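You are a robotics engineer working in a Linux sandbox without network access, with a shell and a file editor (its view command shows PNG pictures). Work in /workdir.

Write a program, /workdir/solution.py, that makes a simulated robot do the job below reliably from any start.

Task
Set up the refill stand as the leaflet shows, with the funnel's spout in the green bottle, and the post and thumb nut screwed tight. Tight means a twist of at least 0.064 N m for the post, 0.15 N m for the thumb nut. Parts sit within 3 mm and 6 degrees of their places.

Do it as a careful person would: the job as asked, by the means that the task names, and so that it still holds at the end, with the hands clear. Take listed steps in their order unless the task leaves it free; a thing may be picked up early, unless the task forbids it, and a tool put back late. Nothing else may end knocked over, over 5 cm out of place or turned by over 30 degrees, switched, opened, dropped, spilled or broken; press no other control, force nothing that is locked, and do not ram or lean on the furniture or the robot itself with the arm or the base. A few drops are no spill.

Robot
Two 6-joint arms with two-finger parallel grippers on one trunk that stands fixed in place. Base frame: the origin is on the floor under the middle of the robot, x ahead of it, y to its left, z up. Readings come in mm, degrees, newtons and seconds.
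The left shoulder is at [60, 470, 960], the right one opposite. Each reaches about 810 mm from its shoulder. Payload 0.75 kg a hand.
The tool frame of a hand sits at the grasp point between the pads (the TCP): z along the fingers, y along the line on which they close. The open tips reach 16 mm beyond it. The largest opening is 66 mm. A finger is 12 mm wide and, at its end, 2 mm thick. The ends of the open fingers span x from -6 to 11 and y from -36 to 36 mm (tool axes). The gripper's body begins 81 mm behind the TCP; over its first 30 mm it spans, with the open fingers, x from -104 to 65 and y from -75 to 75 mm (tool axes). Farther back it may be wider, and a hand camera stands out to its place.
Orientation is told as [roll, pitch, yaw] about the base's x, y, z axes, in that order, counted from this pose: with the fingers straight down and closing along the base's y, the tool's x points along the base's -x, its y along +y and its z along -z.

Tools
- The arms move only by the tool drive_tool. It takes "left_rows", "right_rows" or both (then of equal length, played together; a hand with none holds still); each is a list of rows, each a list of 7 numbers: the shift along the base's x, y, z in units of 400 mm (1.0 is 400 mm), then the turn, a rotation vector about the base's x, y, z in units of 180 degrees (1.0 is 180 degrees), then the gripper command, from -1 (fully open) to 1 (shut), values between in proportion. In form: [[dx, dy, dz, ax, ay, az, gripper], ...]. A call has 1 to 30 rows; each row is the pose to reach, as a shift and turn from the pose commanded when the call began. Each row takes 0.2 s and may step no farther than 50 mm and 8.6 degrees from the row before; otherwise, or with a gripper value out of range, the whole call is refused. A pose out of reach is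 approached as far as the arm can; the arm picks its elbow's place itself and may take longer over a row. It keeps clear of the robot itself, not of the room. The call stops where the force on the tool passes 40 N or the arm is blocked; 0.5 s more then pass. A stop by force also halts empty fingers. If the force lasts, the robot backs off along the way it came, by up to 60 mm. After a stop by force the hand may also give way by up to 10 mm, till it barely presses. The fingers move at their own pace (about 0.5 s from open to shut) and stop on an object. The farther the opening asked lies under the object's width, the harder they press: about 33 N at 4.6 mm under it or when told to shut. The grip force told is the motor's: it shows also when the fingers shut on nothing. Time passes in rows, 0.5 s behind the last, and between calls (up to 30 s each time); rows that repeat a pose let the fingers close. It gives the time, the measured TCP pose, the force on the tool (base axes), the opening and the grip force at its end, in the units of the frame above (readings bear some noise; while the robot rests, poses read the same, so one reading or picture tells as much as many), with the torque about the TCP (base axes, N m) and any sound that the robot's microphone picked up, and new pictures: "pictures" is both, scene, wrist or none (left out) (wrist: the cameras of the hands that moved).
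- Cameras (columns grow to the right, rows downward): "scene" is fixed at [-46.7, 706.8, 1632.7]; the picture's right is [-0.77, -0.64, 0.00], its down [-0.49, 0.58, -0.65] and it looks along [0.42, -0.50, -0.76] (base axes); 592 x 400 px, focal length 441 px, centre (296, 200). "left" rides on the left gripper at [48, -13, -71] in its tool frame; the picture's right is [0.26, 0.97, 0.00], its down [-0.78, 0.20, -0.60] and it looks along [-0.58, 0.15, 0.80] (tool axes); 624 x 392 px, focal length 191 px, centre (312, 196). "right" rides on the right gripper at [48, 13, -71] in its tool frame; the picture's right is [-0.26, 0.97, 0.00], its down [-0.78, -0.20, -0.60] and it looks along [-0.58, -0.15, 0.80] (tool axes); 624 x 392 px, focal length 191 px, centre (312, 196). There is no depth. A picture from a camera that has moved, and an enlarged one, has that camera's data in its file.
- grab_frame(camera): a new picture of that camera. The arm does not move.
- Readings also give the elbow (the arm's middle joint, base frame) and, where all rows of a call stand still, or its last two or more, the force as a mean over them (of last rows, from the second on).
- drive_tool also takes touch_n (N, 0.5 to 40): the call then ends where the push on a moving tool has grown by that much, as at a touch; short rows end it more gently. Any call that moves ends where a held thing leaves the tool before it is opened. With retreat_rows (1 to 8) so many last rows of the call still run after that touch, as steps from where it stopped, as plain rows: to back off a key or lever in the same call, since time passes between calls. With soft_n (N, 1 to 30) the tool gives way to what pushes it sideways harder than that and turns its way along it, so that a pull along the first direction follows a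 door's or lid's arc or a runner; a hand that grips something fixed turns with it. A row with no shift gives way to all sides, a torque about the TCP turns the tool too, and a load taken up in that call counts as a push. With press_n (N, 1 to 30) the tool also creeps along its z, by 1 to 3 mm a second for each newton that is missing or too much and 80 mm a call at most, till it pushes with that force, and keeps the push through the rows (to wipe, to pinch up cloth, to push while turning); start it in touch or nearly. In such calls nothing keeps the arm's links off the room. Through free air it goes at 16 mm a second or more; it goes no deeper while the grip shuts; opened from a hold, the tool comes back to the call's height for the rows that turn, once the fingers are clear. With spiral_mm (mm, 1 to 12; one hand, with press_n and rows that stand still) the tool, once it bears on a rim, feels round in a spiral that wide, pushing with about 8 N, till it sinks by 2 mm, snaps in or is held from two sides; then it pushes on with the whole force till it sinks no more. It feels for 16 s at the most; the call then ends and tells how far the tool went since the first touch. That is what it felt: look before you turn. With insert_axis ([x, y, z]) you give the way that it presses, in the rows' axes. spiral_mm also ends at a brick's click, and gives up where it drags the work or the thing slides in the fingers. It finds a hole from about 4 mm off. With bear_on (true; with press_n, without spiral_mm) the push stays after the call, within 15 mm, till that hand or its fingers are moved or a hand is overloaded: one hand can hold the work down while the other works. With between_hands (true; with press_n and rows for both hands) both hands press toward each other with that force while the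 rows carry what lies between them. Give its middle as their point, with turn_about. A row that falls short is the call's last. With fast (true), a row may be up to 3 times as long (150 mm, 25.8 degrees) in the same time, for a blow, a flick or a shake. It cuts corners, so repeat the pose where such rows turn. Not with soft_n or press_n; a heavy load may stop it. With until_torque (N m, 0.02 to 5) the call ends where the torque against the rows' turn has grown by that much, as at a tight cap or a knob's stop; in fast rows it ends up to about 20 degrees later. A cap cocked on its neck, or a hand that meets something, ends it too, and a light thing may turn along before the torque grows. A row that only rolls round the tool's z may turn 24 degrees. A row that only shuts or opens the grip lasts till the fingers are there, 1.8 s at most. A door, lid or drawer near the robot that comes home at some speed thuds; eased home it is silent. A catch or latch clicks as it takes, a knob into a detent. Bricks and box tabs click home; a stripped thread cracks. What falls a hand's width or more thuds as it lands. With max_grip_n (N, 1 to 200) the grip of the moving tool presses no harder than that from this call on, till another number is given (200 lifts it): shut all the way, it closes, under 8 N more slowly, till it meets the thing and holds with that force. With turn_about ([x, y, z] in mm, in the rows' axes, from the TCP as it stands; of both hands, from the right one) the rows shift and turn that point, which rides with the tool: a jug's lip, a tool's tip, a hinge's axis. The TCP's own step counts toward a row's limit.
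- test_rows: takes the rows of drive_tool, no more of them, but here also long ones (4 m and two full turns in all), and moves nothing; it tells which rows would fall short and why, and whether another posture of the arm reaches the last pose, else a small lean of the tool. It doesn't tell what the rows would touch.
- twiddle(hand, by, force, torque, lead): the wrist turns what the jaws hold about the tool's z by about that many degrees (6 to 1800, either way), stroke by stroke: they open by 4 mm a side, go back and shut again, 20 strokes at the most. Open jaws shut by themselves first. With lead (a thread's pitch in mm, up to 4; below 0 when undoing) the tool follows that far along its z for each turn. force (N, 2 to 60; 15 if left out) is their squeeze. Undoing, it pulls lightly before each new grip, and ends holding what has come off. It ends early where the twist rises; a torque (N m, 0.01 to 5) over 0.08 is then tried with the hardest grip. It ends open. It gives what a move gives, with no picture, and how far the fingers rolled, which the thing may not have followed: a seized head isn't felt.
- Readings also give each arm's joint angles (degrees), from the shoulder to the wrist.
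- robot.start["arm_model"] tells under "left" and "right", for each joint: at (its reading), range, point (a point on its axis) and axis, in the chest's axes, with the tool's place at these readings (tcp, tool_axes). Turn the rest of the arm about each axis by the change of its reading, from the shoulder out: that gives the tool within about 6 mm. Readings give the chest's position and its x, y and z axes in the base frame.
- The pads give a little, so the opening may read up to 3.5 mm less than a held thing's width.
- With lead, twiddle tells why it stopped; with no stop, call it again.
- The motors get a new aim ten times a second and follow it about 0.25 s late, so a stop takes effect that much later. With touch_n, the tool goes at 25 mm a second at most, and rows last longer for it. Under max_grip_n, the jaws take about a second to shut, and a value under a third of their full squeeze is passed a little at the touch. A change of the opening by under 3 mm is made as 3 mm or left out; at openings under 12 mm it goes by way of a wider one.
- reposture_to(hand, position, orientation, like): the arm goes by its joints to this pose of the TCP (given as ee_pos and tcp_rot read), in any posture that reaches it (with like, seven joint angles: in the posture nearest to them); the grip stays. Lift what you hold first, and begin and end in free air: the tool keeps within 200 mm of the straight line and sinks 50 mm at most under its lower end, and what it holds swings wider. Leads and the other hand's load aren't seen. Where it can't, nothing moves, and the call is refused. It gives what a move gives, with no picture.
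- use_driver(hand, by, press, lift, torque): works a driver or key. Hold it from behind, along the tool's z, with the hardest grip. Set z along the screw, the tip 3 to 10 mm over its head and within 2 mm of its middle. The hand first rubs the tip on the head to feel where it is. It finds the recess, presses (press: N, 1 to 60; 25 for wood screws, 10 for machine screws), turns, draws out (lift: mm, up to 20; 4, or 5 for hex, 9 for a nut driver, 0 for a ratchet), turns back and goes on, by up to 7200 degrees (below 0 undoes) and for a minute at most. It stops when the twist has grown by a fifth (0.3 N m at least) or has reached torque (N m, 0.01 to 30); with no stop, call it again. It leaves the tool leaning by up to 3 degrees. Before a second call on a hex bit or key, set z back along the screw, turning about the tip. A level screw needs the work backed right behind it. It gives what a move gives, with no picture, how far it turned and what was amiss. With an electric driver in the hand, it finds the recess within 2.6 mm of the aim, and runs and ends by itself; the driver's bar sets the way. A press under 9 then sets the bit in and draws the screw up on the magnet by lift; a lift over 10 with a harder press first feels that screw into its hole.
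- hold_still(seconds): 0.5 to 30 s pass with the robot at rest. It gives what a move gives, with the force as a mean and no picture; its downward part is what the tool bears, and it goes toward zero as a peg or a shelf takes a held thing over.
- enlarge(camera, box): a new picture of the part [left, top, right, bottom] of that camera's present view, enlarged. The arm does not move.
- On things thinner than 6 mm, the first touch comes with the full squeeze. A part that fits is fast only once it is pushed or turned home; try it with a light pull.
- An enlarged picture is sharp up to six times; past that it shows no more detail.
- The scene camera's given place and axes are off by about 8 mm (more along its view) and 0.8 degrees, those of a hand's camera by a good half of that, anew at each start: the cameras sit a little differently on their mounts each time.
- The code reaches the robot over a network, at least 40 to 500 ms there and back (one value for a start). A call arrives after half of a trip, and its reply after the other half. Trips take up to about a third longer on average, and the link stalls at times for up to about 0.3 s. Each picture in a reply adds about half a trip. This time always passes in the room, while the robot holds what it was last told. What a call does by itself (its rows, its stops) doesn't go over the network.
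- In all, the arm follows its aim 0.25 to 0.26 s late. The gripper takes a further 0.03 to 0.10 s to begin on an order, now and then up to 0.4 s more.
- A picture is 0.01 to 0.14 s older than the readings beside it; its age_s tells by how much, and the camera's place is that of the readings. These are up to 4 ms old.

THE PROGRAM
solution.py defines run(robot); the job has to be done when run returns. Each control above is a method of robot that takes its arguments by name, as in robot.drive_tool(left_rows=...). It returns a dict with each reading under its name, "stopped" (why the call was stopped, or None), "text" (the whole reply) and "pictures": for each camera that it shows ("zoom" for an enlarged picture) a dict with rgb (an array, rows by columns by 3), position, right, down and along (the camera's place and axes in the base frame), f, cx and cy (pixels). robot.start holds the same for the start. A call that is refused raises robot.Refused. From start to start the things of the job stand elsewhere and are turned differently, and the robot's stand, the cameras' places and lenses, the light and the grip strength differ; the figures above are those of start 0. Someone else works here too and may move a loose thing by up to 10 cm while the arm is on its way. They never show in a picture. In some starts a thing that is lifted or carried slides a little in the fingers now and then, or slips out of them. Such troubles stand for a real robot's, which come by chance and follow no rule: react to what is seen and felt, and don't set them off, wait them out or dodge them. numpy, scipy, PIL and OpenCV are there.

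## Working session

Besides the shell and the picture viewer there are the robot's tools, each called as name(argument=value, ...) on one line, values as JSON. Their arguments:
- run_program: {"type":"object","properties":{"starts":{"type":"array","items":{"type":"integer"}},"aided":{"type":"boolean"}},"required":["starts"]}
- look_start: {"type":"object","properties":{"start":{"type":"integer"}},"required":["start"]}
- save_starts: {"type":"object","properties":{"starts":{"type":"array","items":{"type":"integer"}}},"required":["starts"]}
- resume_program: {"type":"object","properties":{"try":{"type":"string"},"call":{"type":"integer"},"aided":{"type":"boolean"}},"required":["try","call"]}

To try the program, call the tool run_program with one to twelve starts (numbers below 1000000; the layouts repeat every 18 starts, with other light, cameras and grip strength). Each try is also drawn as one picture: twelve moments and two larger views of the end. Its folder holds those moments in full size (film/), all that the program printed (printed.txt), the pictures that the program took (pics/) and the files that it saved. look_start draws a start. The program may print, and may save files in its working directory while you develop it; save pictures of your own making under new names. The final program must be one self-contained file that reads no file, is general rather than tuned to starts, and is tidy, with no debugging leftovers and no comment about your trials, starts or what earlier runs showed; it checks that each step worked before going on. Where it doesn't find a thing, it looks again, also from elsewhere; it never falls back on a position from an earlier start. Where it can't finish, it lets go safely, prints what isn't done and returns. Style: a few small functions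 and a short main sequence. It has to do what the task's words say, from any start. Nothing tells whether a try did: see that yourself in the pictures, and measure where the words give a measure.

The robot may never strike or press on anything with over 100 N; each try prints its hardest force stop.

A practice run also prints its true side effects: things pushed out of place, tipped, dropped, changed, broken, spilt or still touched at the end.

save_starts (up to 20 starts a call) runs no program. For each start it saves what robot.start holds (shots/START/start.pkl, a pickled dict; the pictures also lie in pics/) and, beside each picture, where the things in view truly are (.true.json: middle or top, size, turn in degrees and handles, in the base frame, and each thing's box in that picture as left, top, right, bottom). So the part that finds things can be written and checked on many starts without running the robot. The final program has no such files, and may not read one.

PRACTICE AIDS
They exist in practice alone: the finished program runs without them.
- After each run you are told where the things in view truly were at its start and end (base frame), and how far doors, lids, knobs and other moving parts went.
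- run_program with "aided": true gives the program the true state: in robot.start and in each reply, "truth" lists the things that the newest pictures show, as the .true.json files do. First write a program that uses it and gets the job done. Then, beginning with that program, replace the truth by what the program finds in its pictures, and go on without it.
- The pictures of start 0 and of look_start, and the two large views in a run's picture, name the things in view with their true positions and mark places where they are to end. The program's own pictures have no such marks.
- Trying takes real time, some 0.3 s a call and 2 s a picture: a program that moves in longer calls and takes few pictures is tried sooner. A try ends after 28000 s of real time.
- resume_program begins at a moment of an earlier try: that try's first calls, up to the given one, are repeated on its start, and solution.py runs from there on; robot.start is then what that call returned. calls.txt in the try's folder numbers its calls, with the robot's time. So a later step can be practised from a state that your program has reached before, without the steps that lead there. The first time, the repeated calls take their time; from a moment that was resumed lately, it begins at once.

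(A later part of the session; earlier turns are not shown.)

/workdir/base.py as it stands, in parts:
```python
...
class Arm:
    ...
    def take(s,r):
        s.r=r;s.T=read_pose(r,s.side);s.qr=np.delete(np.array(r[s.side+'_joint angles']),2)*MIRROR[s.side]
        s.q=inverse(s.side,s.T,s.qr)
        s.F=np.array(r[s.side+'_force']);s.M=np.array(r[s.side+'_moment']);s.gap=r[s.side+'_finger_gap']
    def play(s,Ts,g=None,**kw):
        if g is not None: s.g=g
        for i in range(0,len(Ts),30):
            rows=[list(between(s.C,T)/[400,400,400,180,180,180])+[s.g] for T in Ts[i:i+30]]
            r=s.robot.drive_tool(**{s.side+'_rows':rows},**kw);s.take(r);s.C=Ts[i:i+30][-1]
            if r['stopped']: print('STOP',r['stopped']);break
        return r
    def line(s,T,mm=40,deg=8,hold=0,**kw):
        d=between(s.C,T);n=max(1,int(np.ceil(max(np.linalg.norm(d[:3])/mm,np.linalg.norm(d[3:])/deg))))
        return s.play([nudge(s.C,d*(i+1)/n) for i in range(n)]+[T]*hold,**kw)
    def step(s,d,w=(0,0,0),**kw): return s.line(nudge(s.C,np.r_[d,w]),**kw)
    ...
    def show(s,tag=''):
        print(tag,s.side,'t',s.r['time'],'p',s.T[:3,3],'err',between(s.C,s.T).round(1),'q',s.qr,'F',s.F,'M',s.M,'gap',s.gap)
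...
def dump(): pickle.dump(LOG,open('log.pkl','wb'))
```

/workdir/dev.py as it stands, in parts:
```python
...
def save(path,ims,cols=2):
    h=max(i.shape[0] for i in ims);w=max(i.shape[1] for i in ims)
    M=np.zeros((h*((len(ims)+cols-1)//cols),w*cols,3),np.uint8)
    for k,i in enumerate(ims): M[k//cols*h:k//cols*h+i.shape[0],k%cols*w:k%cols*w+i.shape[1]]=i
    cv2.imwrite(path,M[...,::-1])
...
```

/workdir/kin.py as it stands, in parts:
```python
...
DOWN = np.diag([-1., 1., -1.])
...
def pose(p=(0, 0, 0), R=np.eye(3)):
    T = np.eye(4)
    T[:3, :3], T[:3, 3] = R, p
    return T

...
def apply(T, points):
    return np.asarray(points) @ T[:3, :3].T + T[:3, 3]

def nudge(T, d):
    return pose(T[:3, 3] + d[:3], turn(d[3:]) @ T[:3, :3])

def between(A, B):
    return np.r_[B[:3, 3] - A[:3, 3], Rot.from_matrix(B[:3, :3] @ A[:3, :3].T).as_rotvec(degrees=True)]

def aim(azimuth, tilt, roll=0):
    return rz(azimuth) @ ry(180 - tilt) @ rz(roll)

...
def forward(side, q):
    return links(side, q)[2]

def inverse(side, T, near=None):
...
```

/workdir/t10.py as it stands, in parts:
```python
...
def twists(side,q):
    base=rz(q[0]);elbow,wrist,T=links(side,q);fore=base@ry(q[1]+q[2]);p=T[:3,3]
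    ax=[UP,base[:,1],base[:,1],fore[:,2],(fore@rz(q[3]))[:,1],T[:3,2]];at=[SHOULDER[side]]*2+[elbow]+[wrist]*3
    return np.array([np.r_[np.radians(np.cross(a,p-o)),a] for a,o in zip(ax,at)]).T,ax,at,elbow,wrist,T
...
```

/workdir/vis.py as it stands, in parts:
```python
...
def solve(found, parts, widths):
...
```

View /workdir/v/a.png

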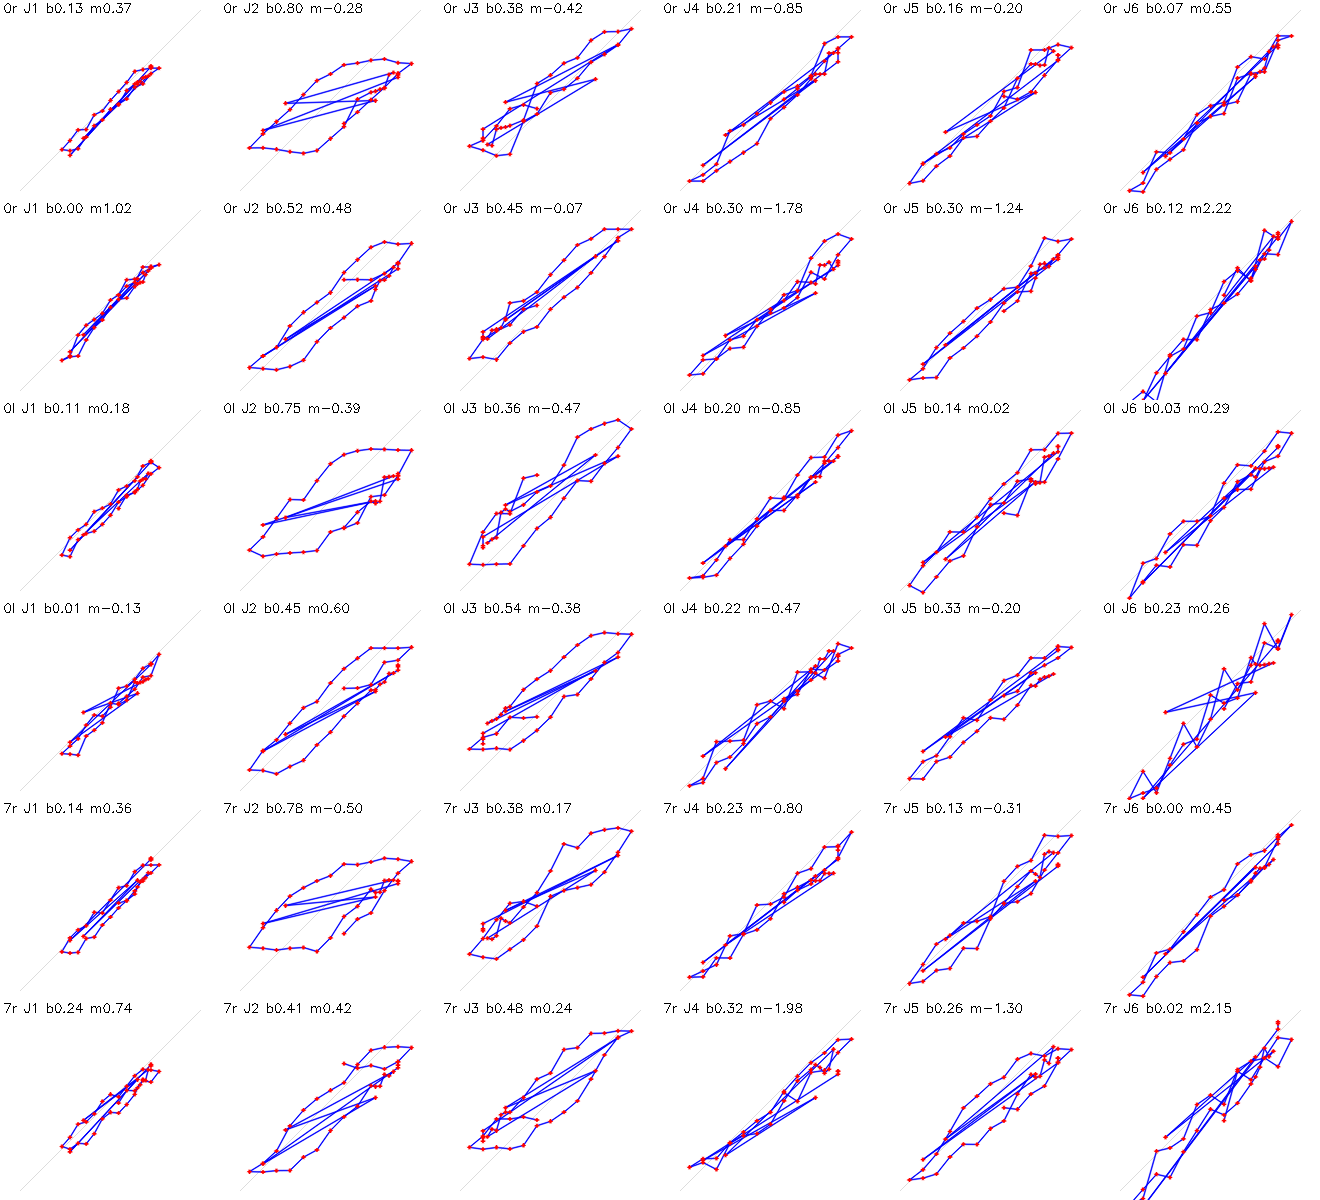

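```bash
cd /workdir && cat > exp.py <<'E'
def read_of(T): return list(T[:3,3]),list(Rot.from_matrix(T[:3,:3]@DOWN).as_euler('xyz',degrees=True))
def run(robot):
    a=Arm(robot,'right');rng=np.random.default_rng(1)
    a.step([0,0,60]);D={}
    B=np.array([.15,.65,.42,.22,.2,.05])
    for p,t in (([400,-120,940],0),):
        T=pose(p,aim(40,t));pos,ori=read_of(T)
        r=robot.reposture_to(hand='right',position=pos,orientation=ori);print(r['text'][:600]);a.take(r);a.C=T;a.show('rep')
        a.step([0,0,0],hold=3);a.show('hold')
        for mode in ('plain','band','dither','band6','dithersmall'):
            E=[];d=np.zeros(6);t0=a.r['time']
            for trial in range(8):
                G=nudge(T,np.r_[rng.normal(0,2.5,3),rng.normal(0,.3,3)]);qg=inverse('right',G);es=[]
                for it in range(5):
                    qc=inverse('right',a.C);e=qg-a.q;q0=a.q.copy()
                    if mode=='plain': a.line(forward('right',qc+e),hold=2)
                    elif mode in('band','band6'):
                        want=np.where(np.abs(e)>.04,np.sign(e),d)
                        dq=e+(want-d)*B*.8
                        a.line(forward('right',qc+dq),hold=2 if mode=='band' else 6)
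                        moved=a.q-q0
                        d=np.clip(d+(dq-moved)/B,-1,1);d=np.where(np.abs(moved)>.25,np.sign(moved),d)
                    else:
                        amp=1.6 if mode=='dither' else 1.1
                        a.play([forward('right',qc+e+B*amp*k) for k in (1,-.9,.8,-.7,.6,-.45,.3,-.15,0,0)])
                    tip=lambda X:apply(X,[0,0,60])
                    es.append(tip(a.T)-tip(G))
                a.take(robot.hold_still(seconds=1));es.append(tip(a.T)-tip(G));E.append(es)
            E=np.array(E);print(mode,'xy',np.sqrt((E[...,:2]**2).sum(2).mean(0)).round(2),'z',np.sqrt((E[...,2]**2).mean(0)).round(2),'drift',np.sqrt(((E[:,-1]-E[:,-2])**2).mean(0)).round(2),'t',(a.r['time']-t0)/40)
        for ax in (0,1,2):
            a.step(np.eye(3)[ax]*-12);a.step(np.eye(3)[ax]*12,hold=3);P=[a.T]
            for i in range(12): a.step(np.eye(3)[ax]*.3,hold=2);P.append(a.T)
            print(ax,np.array([between(P[0],X) for X in P[1:]]).T.round(1))
E
cat kin.py base.py exp.py > solution.py
```

```text
(no output)
```

run_program(starts=[0], aided=true)

```text
start 0: the program ran to its end; ended at 554 s after 285 calls; force stops 0; side effects: none; picture: runs/009_start0/film.png
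truly, at the start (base frame, mm): stand foot middle [476.0, -77.0, 765.0], turned -34.0 degrees; spacer sleeve middle [511.0, -396.0, 815.0], turned -101.0 degrees; ring arm middle [440.0, -267.0, 771.0], turned -13.0 degrees; bottle cup middle [358.0, 284.0, 767.0], turned 124.0 degrees; refill bottle middle [444.0, 252.0, 802.0], turned 10.0 degrees; funnel middle [495.0, 86.0, 798.0], turned 38.0 degrees; strainer middle [523.0, 261.0, 766.0], turned 59.0 degrees; funnel lid middle [364.0, 83.0, 770.0], turned -75.0 degrees; post middle [531.0, -298.0, 839.0], turned -101.0 degrees; thumb nut middle [350.0, -367.0, 763.0], turned 123.0 degrees; post board middle [458.0, -330.0, 775.0], turned -101.0 degrees
truly, at the end (base frame, mm): stand foot middle [476.0, -77.0, 765.0], turned -34.0 degrees; spacer sleeve middle [511.0, -396.0, 815.0], turned -101.0 degrees; ring arm middle [440.0, -267.0, 771.0], turned -13.0 degrees; bottle cup middle [358.0, 284.0, 767.0], turned 124.0 degrees; refill bottle middle [444.0, 252.0, 802.0], turned 10.0 degrees; funnel middle [495.0, 86.0, 798.0], turned 38.0 degrees; strainer middle [523.0, 261.0, 766.0], turned 59.0 degrees; funnel lid middle [364.0, 83.0, 770.0], turned -75.0 degrees; post middle [531.0, -298.0, 839.0], turned -101.0 degrees; thumb nut middle [350.0, -367.0, 763.0], turned 123.0 degrees; post board middle [458.0, -330.0, 775.0], turned -101.0 degrees; funnel board middle [446.0, 177.0, 781.0], turned -85.0 degrees; crumpled wet wipe middle [694.0, -226.0, 762.0], its own corners [[628.0, -187.0, 778.0], [660.0, -263.0, 753.0], [730.0, -280.0, 770.0], [719.0, -183.0, 753.0]], 54% lying open; fresh wet wipe middle [740.0, -341.0, 760.0], its own corners [[664.0, -322.0, 760.0], [665.0, -360.0, 760.0],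 [815.0, -360.0, 760.0], [814.0, -322.0, 760.0]], 65% lying open; pack of wet wipes middle [740.0, -342.0, 759.0]; plastic basket middle [773.0, -293.0, 788.0], turned -90.0 degrees
eft_finger_gap: 65.9
left_grasp_force: 0.2
left_joint angles: [-39.0, 3.9, 0.0, 103.0, -0.2, 74.8, -38.8]
left_elbow: [122.1, 519.9, 1255.0]
right_ee_pos: [399.1, -120.8, 936.9]
right_tcp_rot: [-0.2, 0.5, 39.8]
right_force: [0.2, 0.3, 1.1]
right_moment: [-0.05, 0.06, -0.02]
right_finger_gap: 65.9
right_grasp_force: 0.0
right_joint angles: [45.9, 28.2, 0.0, 73.2, -0.2, 79.1, 6.0]
right_elbow: [194.9, -330.2, 1196.0]
chest position: [-0.0, 0.0, 960.0]
chest 
rep right t 2.8 p [ 399.1 -120.8  936.9] err [-0.9 -0.8 -3.1 -0.5  0.3 -0.2] q [45.9 28.2 73.2 -0.2 79.1  6. ] F [0.2 0.3 1.1] M [-0.05  0.06 -0.02] gap 65.9
hold right t 4.3 p [ 399.  -121.   936.1] err [-1.  -1.  -3.9 -0.5  0.3 -0.1] q [45.9 28.3 73.3 -0.2 79.   6. ] F [-1.   1.   0.9] M [-0.08  0.08 -0.02] gap 65.9
plain xy [1.36 1.29 0.84 1.3  1.13 1.13] z [5.81 1.33 1.26 1.29 1.97 2.18] drift [0.17 0.15 0.31] t 1.735
band xy [1.62 1.26 0.83 0.99 1.19 1.24] z [2.58 0.93 1.2  1.73 1.1  1.11] drift [0.24 0.14 0.35] t 1.7400000000000002
dither xy [1.19 0.94 0.56 0.95 0.91 0.91] z [3.   1.09 1.23 1.2  1.5  1.5 ] drift [0.08 0.06 0.22] t 3.1399999999999992
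band6 xy [1.1  1.07 1.3  1.28 1.7  1.77] z [1.37 0.97 1.05 2.27 2.04 2.07] drift [0.13 0.1  0.36] t 2.5325
dithersmall xy [1.14 0.78 1.05 1.01 1.2  1.05] z [3.49 1.71 1.22 1.6  1.25 1.32] drift [0.22 0.23 0.23] t 3.1424999999999996
0 [[ 0.1  0.2  0.7  0.8  1.   1.1  1.2  1.4  1.6  2.2  2.3  2.3]
 [ 0.1  0.2  0.6  0.6  0.7  0.7  0.7  1.2  1.3  0.5  0.5  0.5]
 [ 0.   0.1  0.   0.1  0.1  0.1  0.1 -0.1  0.  -0.1 -0.2 -0.2]
 [ 0.   0.  -0.  -0.  -0.  -0.  -0.  -0.1 -0.  -0.  -0.1 -0.1]
 [ 0.   0.   0.   0.   0.   0.   0.   0.1  0.   0.   0.1  0. ]
 [ 0.   0.   0.1  0.1  0.1  0.1  0.1  0.1  0.1  0.1  0.1  0.1]]
1 [[ 0.1  0.4  0.5  0.6  0.2  0.7  0.9  0.6  0.6  0.6  0.3  0.5]
 [ 0.   0.5  0.7  0.8  1.2  1.7  1.8  2.3  2.4  2.5  2.9  3.1]
 [ 0.1 -0.4 -0.3 -0.2 -0.3 -0.4 -0.3 -0.2 -0.3 -0.3 -0.3 -0.1]
 [ 0.1  0.   0.1  0.1  0.1  0.1  0.1  0.1  0.1  0.1  0.1  0.1]
 [-0.1  0.  -0.1 -0.1 -0.1 -0.1 -0.1 -0.1 -0.1 -0.1 -0.1 -0.1]
 [ 0.   0.   0.   0.  -0.1 -0.1 -0.1 -0.1 -0.1  0.  -0.1 -0.1]]
2 [[ 0.1  0.2  0.2  0.3  0.   0.1  0.1  0.1  0.1  0.1  0.1 -0.1]
 [ 0.1  0.2  0.4  0.5  0.3  0.3  0.4  0.4  0.3  0.3  0.4  0.5]
 [ 0.3  0.5  0.5  0.6  0.8  1.3  1.5  1.7  1.8  2.   2.2  2.5]
 [ 0.   0.   0.1  0.1  0.   0.   0.   0.   0.   0.   0.   0. ]
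 [ 0.   0.  -0.1 -0.1  0.   0.   0.   0.   0.   0.   0.   0. ]
 [ 0.   0.   0.   0.   0.   0.   0.   0.   0.   0.   0.   0. ]]
```

```bash
cd /workdir && cat $(ls -d runs/*|tail -1)/printed.txt
```

```text
time: 2.8
left_ee_pos: [340.5, 697.4, 968.6]
left_tcp_rot: [-0.9, 1.4, 0.2]
left_force: [-0.4, -0.5, 0.1]
left_moment: [0.01, -0.03, 0.03]
left_finger_gap: 65.9
left_grasp_force: 0.2
left_joint angles: [-39.0, 3.9, 0.0, 103.0, -0.2, 74.8, -38.8]
left_elbow: [122.1, 519.9, 1255.0]
right_ee_pos: [399.1, -120.8, 936.9]
right_tcp_rot: [-0.2, 0.5, 39.8]
right_force: [0.2, 0.3, 1.1]
right_moment: [-0.05, 0.06, -0.02]
right_finger_gap: 65.9
right_grasp_force: 0.0
right_joint angles: [45.9, 28.2, 0.0, 73.2, -0.2, 79.1, 6.0]
right_elbow: [194.9, -330.2, 1196.0]
chest position: [-0.0, 0.0, 960.0]
chest 
rep right t 2.8 p [ 399.1 -120.8  936.9] err [-0.9 -0.8 -3.1 -0.5  0.3 -0.2] q [45.9 28.2 73.2 -0.2 79.1  6. ] F [0.2 0.3 1.1] M [-0.05  0.06 -0.02] gap 65.9
hold right t 4.3 p [ 399.  -121.   936.1] err [-1.  -1.  -3.9 -0.5  0.3 -0.1] q [45.9 28.3 73.3 -0.2 79.   6. ] F [-1.   1.   0.9] M [-0.08  0.08 -0.02] gap 65.9
plain xy [1.36 1.29 0.84 1.3  1.13 1.13] z [5.81 1.33 1.26 1.29 1.97 2.18] drift [0.17 0.15 0.31] t 1.735
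band xy [1.62 1.26 0.83 0.99 1.19 1.24] z [2.58 0.93 1.2  1.73 1.1  1.11] drift [0.24 0.14 0.35] t 1.7400000000000002
dither xy [1.19 0.94 0.56 0.95 0.91 0.91] z [3.   1.09 1.23 1.2  1.5  1.5 ] drift [0.08 0.06 0.22] t 3.1399999999999992
band6 xy [1.1  1.07 1.3  1.28 1.7  1.77] z [1.37 0.97 1.05 2.27 2.04 2.07] drift [0.13 0.1  0.36] t 2.5325
dithersmall xy [1.14 0.78 1.05 1.01 1.2  1.05] z [3.49 1.71 1.22 1.6  1.25 1.32] drift [0.22 0.23 0.23] t 3.1424999999999996
0 [[ 0.1  0.2  0.7  0.8  1.   1.1  1.2  1.4  1.6  2.2  2.3  2.3]
 [ 0.1  0.2  0.6  0.6  0.7  0.7  0.7  1.2  1.3  0.5  0.5  0.5]
 [ 0.   0.1  0.   0.1  0.1  0.1  0.1 -0.1  0.  -0.1 -0.2 -0.2]
 [ 0.   0.  -0.  -0.  -0.  -0.  -0.  -0.1 -0.  -0.  -0.1 -0.1]
 [ 0.   0.   0.   0.   0.   0.   0.   0.1  0.   0.   0.1  0. ]
 [ 0.   0.   0.1  0.1  0.1  0.1  0.1  0.1  0.1  0.1  0.1  0.1]]
1 [[ 0.1  0.4  0.5  0.6  0.2  0.7  0.9  0.6  0.6  0.6  0.3  0.5]
 [ 0.   0.5  0.7  0.8  1.2  1.7  1.8  2.3  2.4  2.5  2.9  3.1]
 [ 0.1 -0.4 -0.3 -0.2 -0.3 -0.4 -0.3 -0.2 -0.3 -0.3 -0.3 -0.1]
 [ 0.1  0.   0.1  0.1  0.1  0.1  0.1  0.1  0.1  0.1  0.1  0.1]
 [-0.1  0.  -0.1 -0.1 -0.1 -0.1 -0.1 -0.1 -0.1 -0.1 -0.1 -0.1]
 [ 0.   0.   0.   0.  -0.1 -0.1 -0.1 -0.1 -0.1  0.  -0.1 -0.1]]
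2 [[ 0.1  0.2  0.2  0.3  0.   0.1  0.1  0.1  0.1  0.1  0.1 -0.1]
 [ 0.1  0.2  0.4  0.5  0.3  0.3  0.4  0.4  0.3  0.3  0.4  0.5]
 [ 0.3  0.5  0.5  0.6  0.8  1.3  1.5  1.7  1.8  2.   2.2  2.5]
 [ 0.   0.   0.1  0.1  0.   0.   0.   0.   0.   0.   0.   0. ]
 [ 0.   0.  -0.1 -0.1  0.   0.   0.   0.   0.   0.   0.   0. ]
 [ 0.   0.   0.   0.   0.   0.   0.   0.   0.   0.   0.   0. ]]
```

```bash
cd /workdir && cat > exp.py <<'E'
def read_of(T): return list(T[:3,3]),list(Rot.from_matrix(T[:3,:3]@DOWN).as_euler('xyz',degrees=True))
def run(robot):
    a=Arm(robot,'right');D=[]
    a.step([0,0,60])
    T=pose([400,-120,940],aim(40,0));pos,ori=read_of(T)
    r=robot.reposture_to(hand='right',position=pos,orientation=ori);a.take(r);a.C=T
    q0=inverse('right',T)
    for j,st in ((0,.04),(1,.1),(2,.1),(4,.08),(5,.1)):
        rec=[]
        for k in list(range(0,14))+list(range(14,-15,-1))+[-14,-14,-14]:
            q=q0+np.eye(6)[j]*st*k
            a.line(forward('right',q));rec.append(np.r_[st*k,a.q-q0,a.qr-q0,a.r['time']])
        D.append((j,np.array(rec)))
    pickle.dump(D,open('fr.pkl','wb'))
E
cat kin.py base.py exp.py > solution.py
```

```text
(no output)
```

run_program(starts=[0])

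```text
start 0: the program ran to its end; ended at 229 s after 232 calls; force stops 0; side effects: none; picture: runs/010_start0/film.png
truly, at the start (base frame, mm): stand foot middle [476.0, -77.0, 765.0], turned -34.0 degrees; spacer sleeve middle [511.0, -396.0, 815.0], turned -101.0 degrees; ring arm middle [440.0, -267.0, 771.0], turned -13.0 degrees; bottle cup middle [358.0, 284.0, 767.0], turned 124.0 degrees; refill bottle middle [444.0, 252.0, 802.0], turned 10.0 degrees; funnel middle [495.0, 86.0, 798.0], turned 38.0 degrees; strainer middle [523.0, 261.0, 766.0], turned 59.0 degrees; funnel lid middle [364.0, 83.0, 770.0], turned -75.0 degrees; post middle [531.0, -298.0, 839.0], turned -101.0 degrees; thumb nut middle [350.0, -367.0, 763.0], turned 123.0 degrees; post board middle [458.0, -330.0, 775.0], turned -101.0 degrees
truly, at the end (base frame, mm): stand foot middle [476.0, -77.0, 765.0], turned -34.0 degrees; spacer sleeve middle [511.0, -396.0, 815.0], turned -101.0 degrees; ring arm middle [440.0, -267.0, 771.0], turned -13.0 degrees; bottle cup middle [358.0, 284.0, 767.0], turned 124.0 degrees; refill bottle middle [444.0, 252.0, 802.0], turned 10.0 degrees; funnel middle [495.0, 86.0, 798.0], turned 38.0 degrees; strainer middle [523.0, 261.0, 766.0], turned 59.0 degrees; funnel lid middle [364.0, 83.0, 770.0], turned -75.0 degrees; post middle [531.0, -298.0, 839.0], turned -101.0 degrees; thumb nut middle [350.0, -367.0, 763.0], turned 123.0 degrees; post board middle [458.0, -330.0, 775.0], turned -101.0 degrees; funnel board middle [446.0, 177.0, 781.0], turned -85.0 degrees; crumpled wet wipe middle [694.0, -226.0, 762.0], its own corners [[628.0, -187.0, 778.0], [660.0, -263.0, 753.0], [730.0, -280.0, 770.0], [719.0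, -183.0, 753.0]], 54% lying open; fresh wet wipe middle [740.0, -341.0, 760.0], its own corners [[664.0, -322.0, 760.0], [665.0, -360.0, 760.0], [815.0, -360.0, 760.0], [814.0, -322.0, 760.0]], 65% lying open; pack of wet wipes middle [740.0, -342.0, 759.0]; plastic basket middle [773.0, -293.0, 788.0], turned -90.0 degrees
```

```bash
cd /workdir && python3 - <<'E'
from dev import *
ims=[];cols=[(255,0,0),(0,160,0),(0,0,255),(200,200,0),(255,0,255),(0,200,200)]
for j,R in pickle.load(open(sorted(glob.glob('runs/*/fr.pkl'))[-1],'rb')):
    im=np.full((260,620,3),255,np.uint8);x=10+np.arange(len(R))*13;sc=200 if j==0 else 85
    cv2.polylines(im,[(np.c_[x,130-R[:,0]*sc]*16).astype(np.int32)],False,(150,150,150),1,cv2.LINE_AA,4)
    for k in range(6):
        y=R[:,1+k]-(R[0,1+k] if k!=j else 0)
        cv2.polylines(im,[(np.c_[x,130-y*sc]*16).astype(np.int32)],False,cols[k],2 if k==j else 1,cv2.LINE_AA,4)
    cv2.putText(im,f'J{j+1}',(3,12),0,.5,(0,0,0));ims.append(im)
save('v/a.png',ims,2)
E
```

```text
(no output)
```

View /workdir/v/a.png

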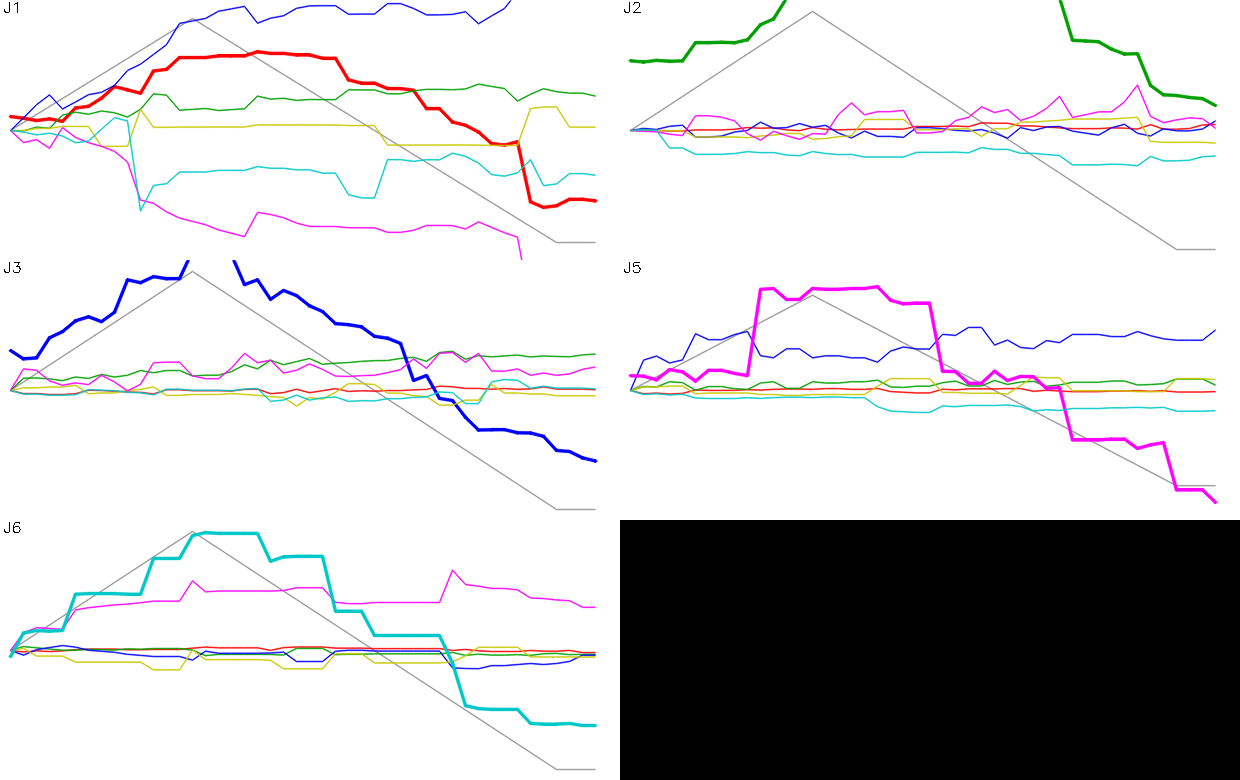

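```bash
cd /workdir && ls runs/010_start0; head -c 900 runs/010_start0/calls.txt; python3 - <<'E'
from dev import *
from t10 import twists
for s in (0,):
  for side,q0,R in pickle.load(open(f'runs/008_start{s}/fr.pkl','rb'))[:1]:
    J=twists(side,q0)[0]
    tau=(np.c_[R[:,13:16]/1000,np.radians(R[:,16:19])]@J)*180/np.pi
    lead=R[:,1:7]-R[:,7:13]
    for j in range(6):
        k=np.polyfit(lead[:,j],tau[:,j],1);print(j,k,np.std(tau[:,j]),np.std(tau[:,j]-np.polyval(k,lead[:,j])))
    print(np.c_[R[:27,0],lead[:27,[0,4,5]],tau[:27,[0,4,5]]].T)
E
```

```text
calls.txt
film
film.png
fr.pkl
pics
printed.txt
solution.py
1 1.1 s drive_tool
2 2.8 s reposture_to
3 3.7 s drive_tool
4 4.7 s drive_tool
5 5.7 s drive_tool
6 6.7 s drive_tool
7 7.7 s drive_tool
8 8.6 s drive_tool
9 9.6 s drive_tool
10 10.6 s drive_tool
11 11.6 s drive_tool
12 12.6 s drive_tool
13 13.6 s drive_tool
14 14.5 s drive_tool
15 15.5 s drive_tool
16 16.5 s drive_tool
17 17.5 s drive_tool
18 18.5 s drive_tool
19 19.4 s drive_tool
20 20.4 s drive_tool
21 21.4 s drive_tool
22 22.4 s drive_tool
23 23.3 s drive_tool
24 24.3 s drive_tool
25 25.3 s drive_tool
26 26.3 s drive_tool
27 27.3 s drive_tool
28 28.3 s drive_tool
29 29.3 s drive_tool
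30 30.3 s drive_tool
31 31.2 s drive_tool
32 32.2 s drive_tool
33 33.2 s drive_tool
34 34.1 s drive_tool
35 35.1 s drive_tool
36 36.1 s drive_tool
37 37.1 s drive_tool
38 38.1 s drive_tool
39 39.1 s drive_tool
40 40.1 s drive_tool
41 41.1 s drive_tool
42 42.0 s drive_tool
43 43.2 s drive_tool
44 44.2 s dri0 [-0.26  0.08] 0.2408692361420769 0.23851158485633828
1 [0.16 0.09] 0.2845647134328097 0.2621524971516236
2 [-2.37 -1.07] 1.0473673404225428 0.597874730896846
3 [-0.15 -0.14] 0.10920775987775298 0.1033570379770426
4 [1.62 0.27] 0.7099011108317617 0.5766057755607699
5 [-0.02  0.01] 0.019295055557708832 0.018888972554015324
[[ 0.3   0.6   0.9   1.2   1.5   1.8   1.5   1.2   0.9   0.6   0.3   0.   -0.3  -0.6  -0.9  -1.2  -1.5  -1.8  -1.5  -1.2  -0.9  -0.6  -0.3  -0.    0.3   0.6   0.9 ]
 [ 0.5   0.56  0.48  0.58  0.54  0.6   0.42  0.27  0.13  0.19  0.22  0.23  0.29  0.19  0.34  0.17  0.22  0.24  0.45  0.59  0.51  0.43  0.49  0.43  0.51  0.37  0.41]
 [-0.19  0.18  0.31  0.25  0.2   0.23 -0.14 -0.32 -0.62 -0.08 -0.3  -0.05 -0.15 -0.25 -0.24 -0.41 -0.5  -0.35 -0.11 -0.14 -0.06 -0.17  0.1   0.06  0.07 -0.29 -0.31]
 [ 0.68  0.9   0.58  0.84  0.44  0.65  0.35  0.56  0.21  0.14  0.63  0.4   0.29  0.54  0.54  0.22  0.61  0.48  0.81  0.61  0.69  0.78  0.48  0.64  0.87  0.39  0.59]
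 [ 0.36  0.25  0.06 -0.11 -0.21 -0.4  -0.21 -0.03  0.33  0.18 -0.12  0.24 -0.34 -0.18  0.28 -0.18 -0.17 -0.09  0.27  0.08 -0.1   0.21 -0.01  0.26 -0.3  -0.04 -0.42]
 [ 0.4   0.58  0.65  0.62  0.54  0.58  0.68  0.01 -0.06 -0.82 -0.78 -0.85 -0.87 -0.9  -0.91 -0.9  -0.95 -1.06 -0.96  0.21  0.23  0.64  0.21  0.66  0.83  0.81  0.71]
 [ 0.01 -0.01  0.02  0.01 -0.   -0.   -0.02  0.02 -0.01  0.02  0.    0.    0.    0.01  0.01  0.    0.03  0.01 -0.01 -0.01 -0.   -0.03 -0.04 -0.01 -0.03 -0.03 -0.01]]
```

```bash
cd /workdir && cat > exp.py <<'E'
def read_of(T): return list(T[:3,3]),list(Rot.from_matrix(T[:3,:3]@DOWN).as_euler('xyz',degrees=True))
def run(robot):
    a=Arm(robot,'right');rng=np.random.default_rng(1)
    a.step([0,0,60]);D={}
    B=np.array([.15,.65,.42,.22,.2,.05])
    T=pose([400,-120,960],aim(40,0));pos,ori=read_of(T)
    r=robot.reposture_to(hand='right',position=pos,orientation=ori);a.take(r);a.C=T
    tip=lambda X:apply(X,[0,0,100])
    def jac(q): return np.array([(tip(forward('right',q+d*.01))-tip(forward('right',q)))/.01 for d in np.eye(6)]).T
    LOGS=[]
    for mode,gain,comp in (('p',.8,0),('p',.7,.6),('d',.8,0)):
        E=[];d=np.zeros(6);N=[]
        for trial in range(8):
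            a.line(nudge(T,np.r_[0,0,20,0,0,0]));a.line(T,hold=2);d[:]=[0,1,1,0,0,0]
            G=tip(a.T)+rng.normal(0,[2,2,1]);es=[]
            for it in range(6):
                qc=inverse('right',a.C);q0=a.q.copy();W=np.array([1,1,.4])
                J=jac(a.q)[:,:3]*W[:,None];e=(G-tip(a.T))*W
                dq=np.r_[np.linalg.solve(J.T@J+np.eye(3)*.5,J.T@e),0,0,0]*gain
                want=np.where(np.abs(dq)>.03,np.sign(dq),d);dq=dq+(want-d)*B*comp
                if mode=='d': a.play([forward('right',qc+dq+B*[1,1,1,0,0,0]*k) for k in (1.2,-1,.7,-.4,0)])
                else: a.line(forward('right',qc+dq),hold=1)
                moved=a.q-q0
                d=np.clip(d+(dq-moved)/B,-1,1);d=np.where(np.abs(moved)>.25,np.sign(moved),d)
                es.append(tip(a.T)-G);LOGS.append((mode,comp,trial,it,dq,moved,es[-1]))
            p=tip(a.T);a.step([0,0,-6],mm=2,hold=1);es.append(tip(a.T)-p);E.append(es)
        E=np.array(E);print(mode,gain,comp,'xy',np.sqrt((E[...,:2]**2).sum(2).mean(0)).round(2),'z',np.sqrt((E[...,2]**2).mean(0)).round(2),'best',np.linalg.norm(E[:,:6,:2],axis=2).min(1).round(1))
        print('descent',E[:,-1].T.round(1))
    pickle.dump(LOGS,open('fr.pkl','wb'))
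E
cat kin.py base.py exp.py > solution.py
```

```text
(no output)
```

run_program(starts=[3], aided=true)

```text
start 3: the program ran to its end; ended at 269 s after 218 calls; force stops 0; side effects: none; picture: runs/011_start3/film.png
truly, at the start (base frame, mm): stand foot middle [296.0, -90.0, 765.0], turned 168.0 degrees; spacer sleeve middle [363.0, -364.0, 815.0], turned -84.0 degrees; ring arm middle [285.0, -246.0, 771.0], turned 82.0 degrees; bottle cup middle [247.0, 281.0, 767.0], turned -167.0 degrees; refill bottle middle [326.0, 208.0, 802.0], turned -74.0 degrees; funnel middle [362.0, 78.0, 798.0], turned -116.0 degrees; strainer middle [267.0, 83.0, 766.0], turned 137.0 degrees; funnel lid middle [241.0, 194.0, 770.0], turned 82.0 degrees; post middle [352.0, -265.0, 839.0], turned -84.0 degrees; thumb nut middle [272.0, -406.0, 763.0], turned 124.0 degrees; funnel board middle [280.0, 171.0, 781.0], turned -84.0 degrees; refill stand leaflet middle [583.0, 141.0, 883.0], turned -85.0 degrees; post board middle [292.0, -317.0, 775.0], turned -84.0 degrees; crumpled wet wipe middle [544.0, -226.0, 762.0], its own corners [[478.0, -187.0, 778.0], [510.0, -263.0, 753.0], [580.0, -280.0, 770.0], [569.0, -183.0, 753.0]], 54% lying open; fresh wet wipe middle [589.0, -341.0, 760.0], its own corners [[514.0, -323.0, 760.0], [514.0, -360.0, 760.0], [664.0, -360.0, 760.0], [664.0, -322.0, 760.0]], 65% lying open; pack of wet wipes middle [590.0, -342.0, 759.0]
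truly, at the end (base frame, mm): stand foot middle [296.0, -90.0, 765.0], turned 168.0 degrees; spacer sleeve middle [363.0, -364.0, 815.0], turned -84.0 degrees; ring arm middle [285.0, -246.0, 771.0], turned 82.0 degrees; bottle cup middle [247.0, 281.0, 767.0], turned -167.0 degrees; refill bottle middle [326.0, 208.0, 802.0], turned -74.0 degrees; funnel middle [362.0, 78.0, 798.0], turned -116.0 degrees; strainer middle [267.0, 83.0, 766.0], turned 137.0 degrees; funnel lid middle [241.0, 194.0, 770.0], turned 82.0 degrees; post middle [352.0, -265.0, 839.0], turned -84.0 degrees; thumb nut middle [272.0, -406.0, 763.0], turned 124.0 degrees; crumpled wet wipe middle [544.0, -226.0, 762.0], its own corners [[478.0, -187.0, 778.0], [510.0, -263.0, 753.0], [580.0, -280.0, 770.0], [569.0, -183.0, 753.0]], 54% lying open; funnel board middle [280.0, 171.0, 781.0], turned -84.0 degrees; refill stand leaflet middle [583.0, 141.0, 883.0], turned -85.0 degrees; post board middle [292.0, -317.0, 775.0], turned -84.0 degrees; plastic basket middle [623.0, -294.0, 788.0], turned -90.0 degrees; folded wet wipe middle [658.0, -220.0, 755.0], its own corners [[625.0, -182.0, 753.0], [624.0, -182.0, 753.0], [625.0, -183.0, 754.0], [626.0, -183.0, 754.0]], 27% lying open
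p 0.8 0 xy [1.89 1.34 0.95 1.03 0.86 0.84 2.37] z [0.94 1.25 1.36 1.31 1.2  1.82 2.63] best [0.4 0.6 0.4 0.8 0.7 0.3 0.7 0.3]
descent [[ 2.3  0.4 -0.1  1.9  2.3  0.7  0.5  1. ]
 [ 2.8  0.4 -0.3  2.1  3.6  1.5  0.9  0.6]
 [-0.9 -3.8 -4.  -2.  -0.9 -2.  -2.2 -3.2]]
p 0.7 0.6 xy [1.67 1.4  1.16 1.17 0.79 1.28 1.61] z [2.23 2.1  1.76 1.08 1.09 1.12 3.13] best [0.7 0.1 0.5 0.4 0.3 0.2 1.  0.6]
descent [[-0.4  0.6  1.4  1.3  1.4 -0.4  1.4 -1. ]
 [-0.2  1.   1.3  1.7  1.3 -0.8  1.4 -1. ]
 [-4.8 -2.9 -0.8 -2.3 -3.1 -4.2 -0.9 -3.6]]
d 0.8 0 xy [2.58 1.14 1.18 1.37 1.53 1.35 2.25] z [2.63 2.86 1.92 1.82 1.24 1.19 3.2 ] best [0.2 0.3 0.5 0.3 0.4 0.5 1.  0.8]
descent [[ 1.9 -0.1 -0.1  2.  -0.7  2.2 -0.   2.4]
 [ 2.2 -0.1  0.7  2.6 -0.9  2.2 -0.1  1.9]
 [-1.  -1.9 -2.2  0.1 -5.6 -3.4 -5.1 -1.7]]
```

```bash
cd /workdir && python3 - <<'E'
from dev import *
L=pickle.load(open(sorted(glob.glob('runs/*/fr.pkl'))[-1],'rb'))
for l in L[48:66]: print(l[2:4],l[4][:3],l[5],l[6])
E
```

```text
(0, 0) [ 0.19 -1.26  0.89] [ 0.03  0.01  0.86 -0.01  0.03  0.03] [ 1.53  0.03 -4.29]
(0, 1) [ 0.09 -0.51  0.27] [-0.02 -0.1   0.12  0.03  0.28 -0.02] [ 0.13 -1.4  -3.98]
(0, 2) [ 0.09 -0.31 -0.01] [ 0.18 -0.74  0.32 -0.09 -0.47  0.09] [0.74 0.71 0.58]
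(0, 3) [ 0.   -0.02  0.12] [-0.01 -0.04  0.03  0.1   0.   -0.02] [0.32 0.94 0.78]
(0, 4) [-0.17  0.01  0.1 ] [ 0.03 -0.14  0.19  0.   -0.05  0.03] [-0.28  0.64  0.98]
(0, 5) [-0.07  0.75  0.01] [-0.05  0.07 -0.1   0.05  0.53 -0.16] [-1.74 -1.13  1.  ]
(1, 0) [ 0.16 -0.82  0.04] [ 0.03 -0.08  0.38 -0.01 -0.4   0.03] [ 0.68 -0.31 -1.52]
(1, 1) [ 0.07 -0.5   0.07] [-0.01  0.06  0.08 -0.07  0.17 -0.  ] [-0.01 -1.69 -2.41]
(1, 2) [ 0.1  -0.13 -0.6 ] [ 0.01 -0.11 -0.03  0.08 -0.07 -0.  ] [ 0.14 -0.83 -1.32]
(1, 3) [ 0.06 -0.09 -0.19] [ 0.06 -0.12 -0.12 -0.06 -0.36 -0.03] [1.94 1.35 0.28]
(1, 4) [ 0.04 -0.17  0.7 ] [ 0.03 -0.35  0.76  0.01 -0.3   0.03] [ 0.11 -0.06 -0.62]
(1, 5) [ 0.01 -0.06  0.02] [ 0.   -0.03  0.04  0.   -0.    0.  ] [ 0.01 -0.16 -0.52]
(2, 0) [-0.47  0.14 -0.7 ] [-0.43  0.34 -0.29 -0.   -0.05 -0.03] [-0.64  0.63 -1.02]
(2, 1) [-0.07 -0.88  0.03] [ 0.   -0.03 -0.02 -0.11 -0.03  0.22] [ 0.    0.51 -0.62]
(2, 2) [-0.03 -0.36  0.54] [-0.01 -0.03  0.44  0.02 -0.21  0.09] [-1.07 -0.51 -2.62]
(2, 3) [-0.03 -0.24 -0.58] [-0.02 -0.04 -0.17 -0.    0.21 -0.02] [-0.97 -0.61 -1.42]
(2, 4) [-0.02 -0.05 -0.37] [ 0.01 -0.29  0.09 -0.03 -0.1   0.02] [-0.56 -0.28  0.57]
(2, 5) [-0.02  0.88 -0.1 ] [-0.14  0.05 -0.15  0.06 -0.3  -0.15] [1.77 0.8  0.97]
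```

```bash
cd /workdir
python3 - <<'E'
from dev import *
L=pickle.load(open('/workdir/runs/007_start12/log.pkl','rb'))
F=[l for l in pickle.load(open('/workdir/runs/006_start12/log.pkl','rb')) if l['tag']=='fingers' and l['side']=='right']
print([l['r']['right_finger_gap'] for l in F])
save('v/a.png',[L[10]['pics'][0]['rgb'],L[23]['pics'][0]['rgb'],F[-1]['pics'][0]['rgb'],cv2.imread('shots/5/pics/000_scene.png')[...,::-1]])
E
ls runs/004_start1/pics | head -30
```

```text
[66.0, 49.9, 33.1, 17.0, 0.0]
000_left.json
000_left.png
000_right.json
000_right.png
000_scene.json
000_scene.png
003_scene.json
003_scene.png
004_zoom.json
004_zoom.png
005_zoom.json
005_zoom.png
006_zoom.json
006_zoom.png
007_zoom.json
007_zoom.png
008_zoom.json
008_zoom.png
009_zoom.json
009_zoom.png
010_zoom.json
010_zoom.png
011_zoom.json
011_zoom.png
012_zoom.json
012_zoom.png
013_zoom.json
013_zoom.png
016_right.json
016_right.png
```

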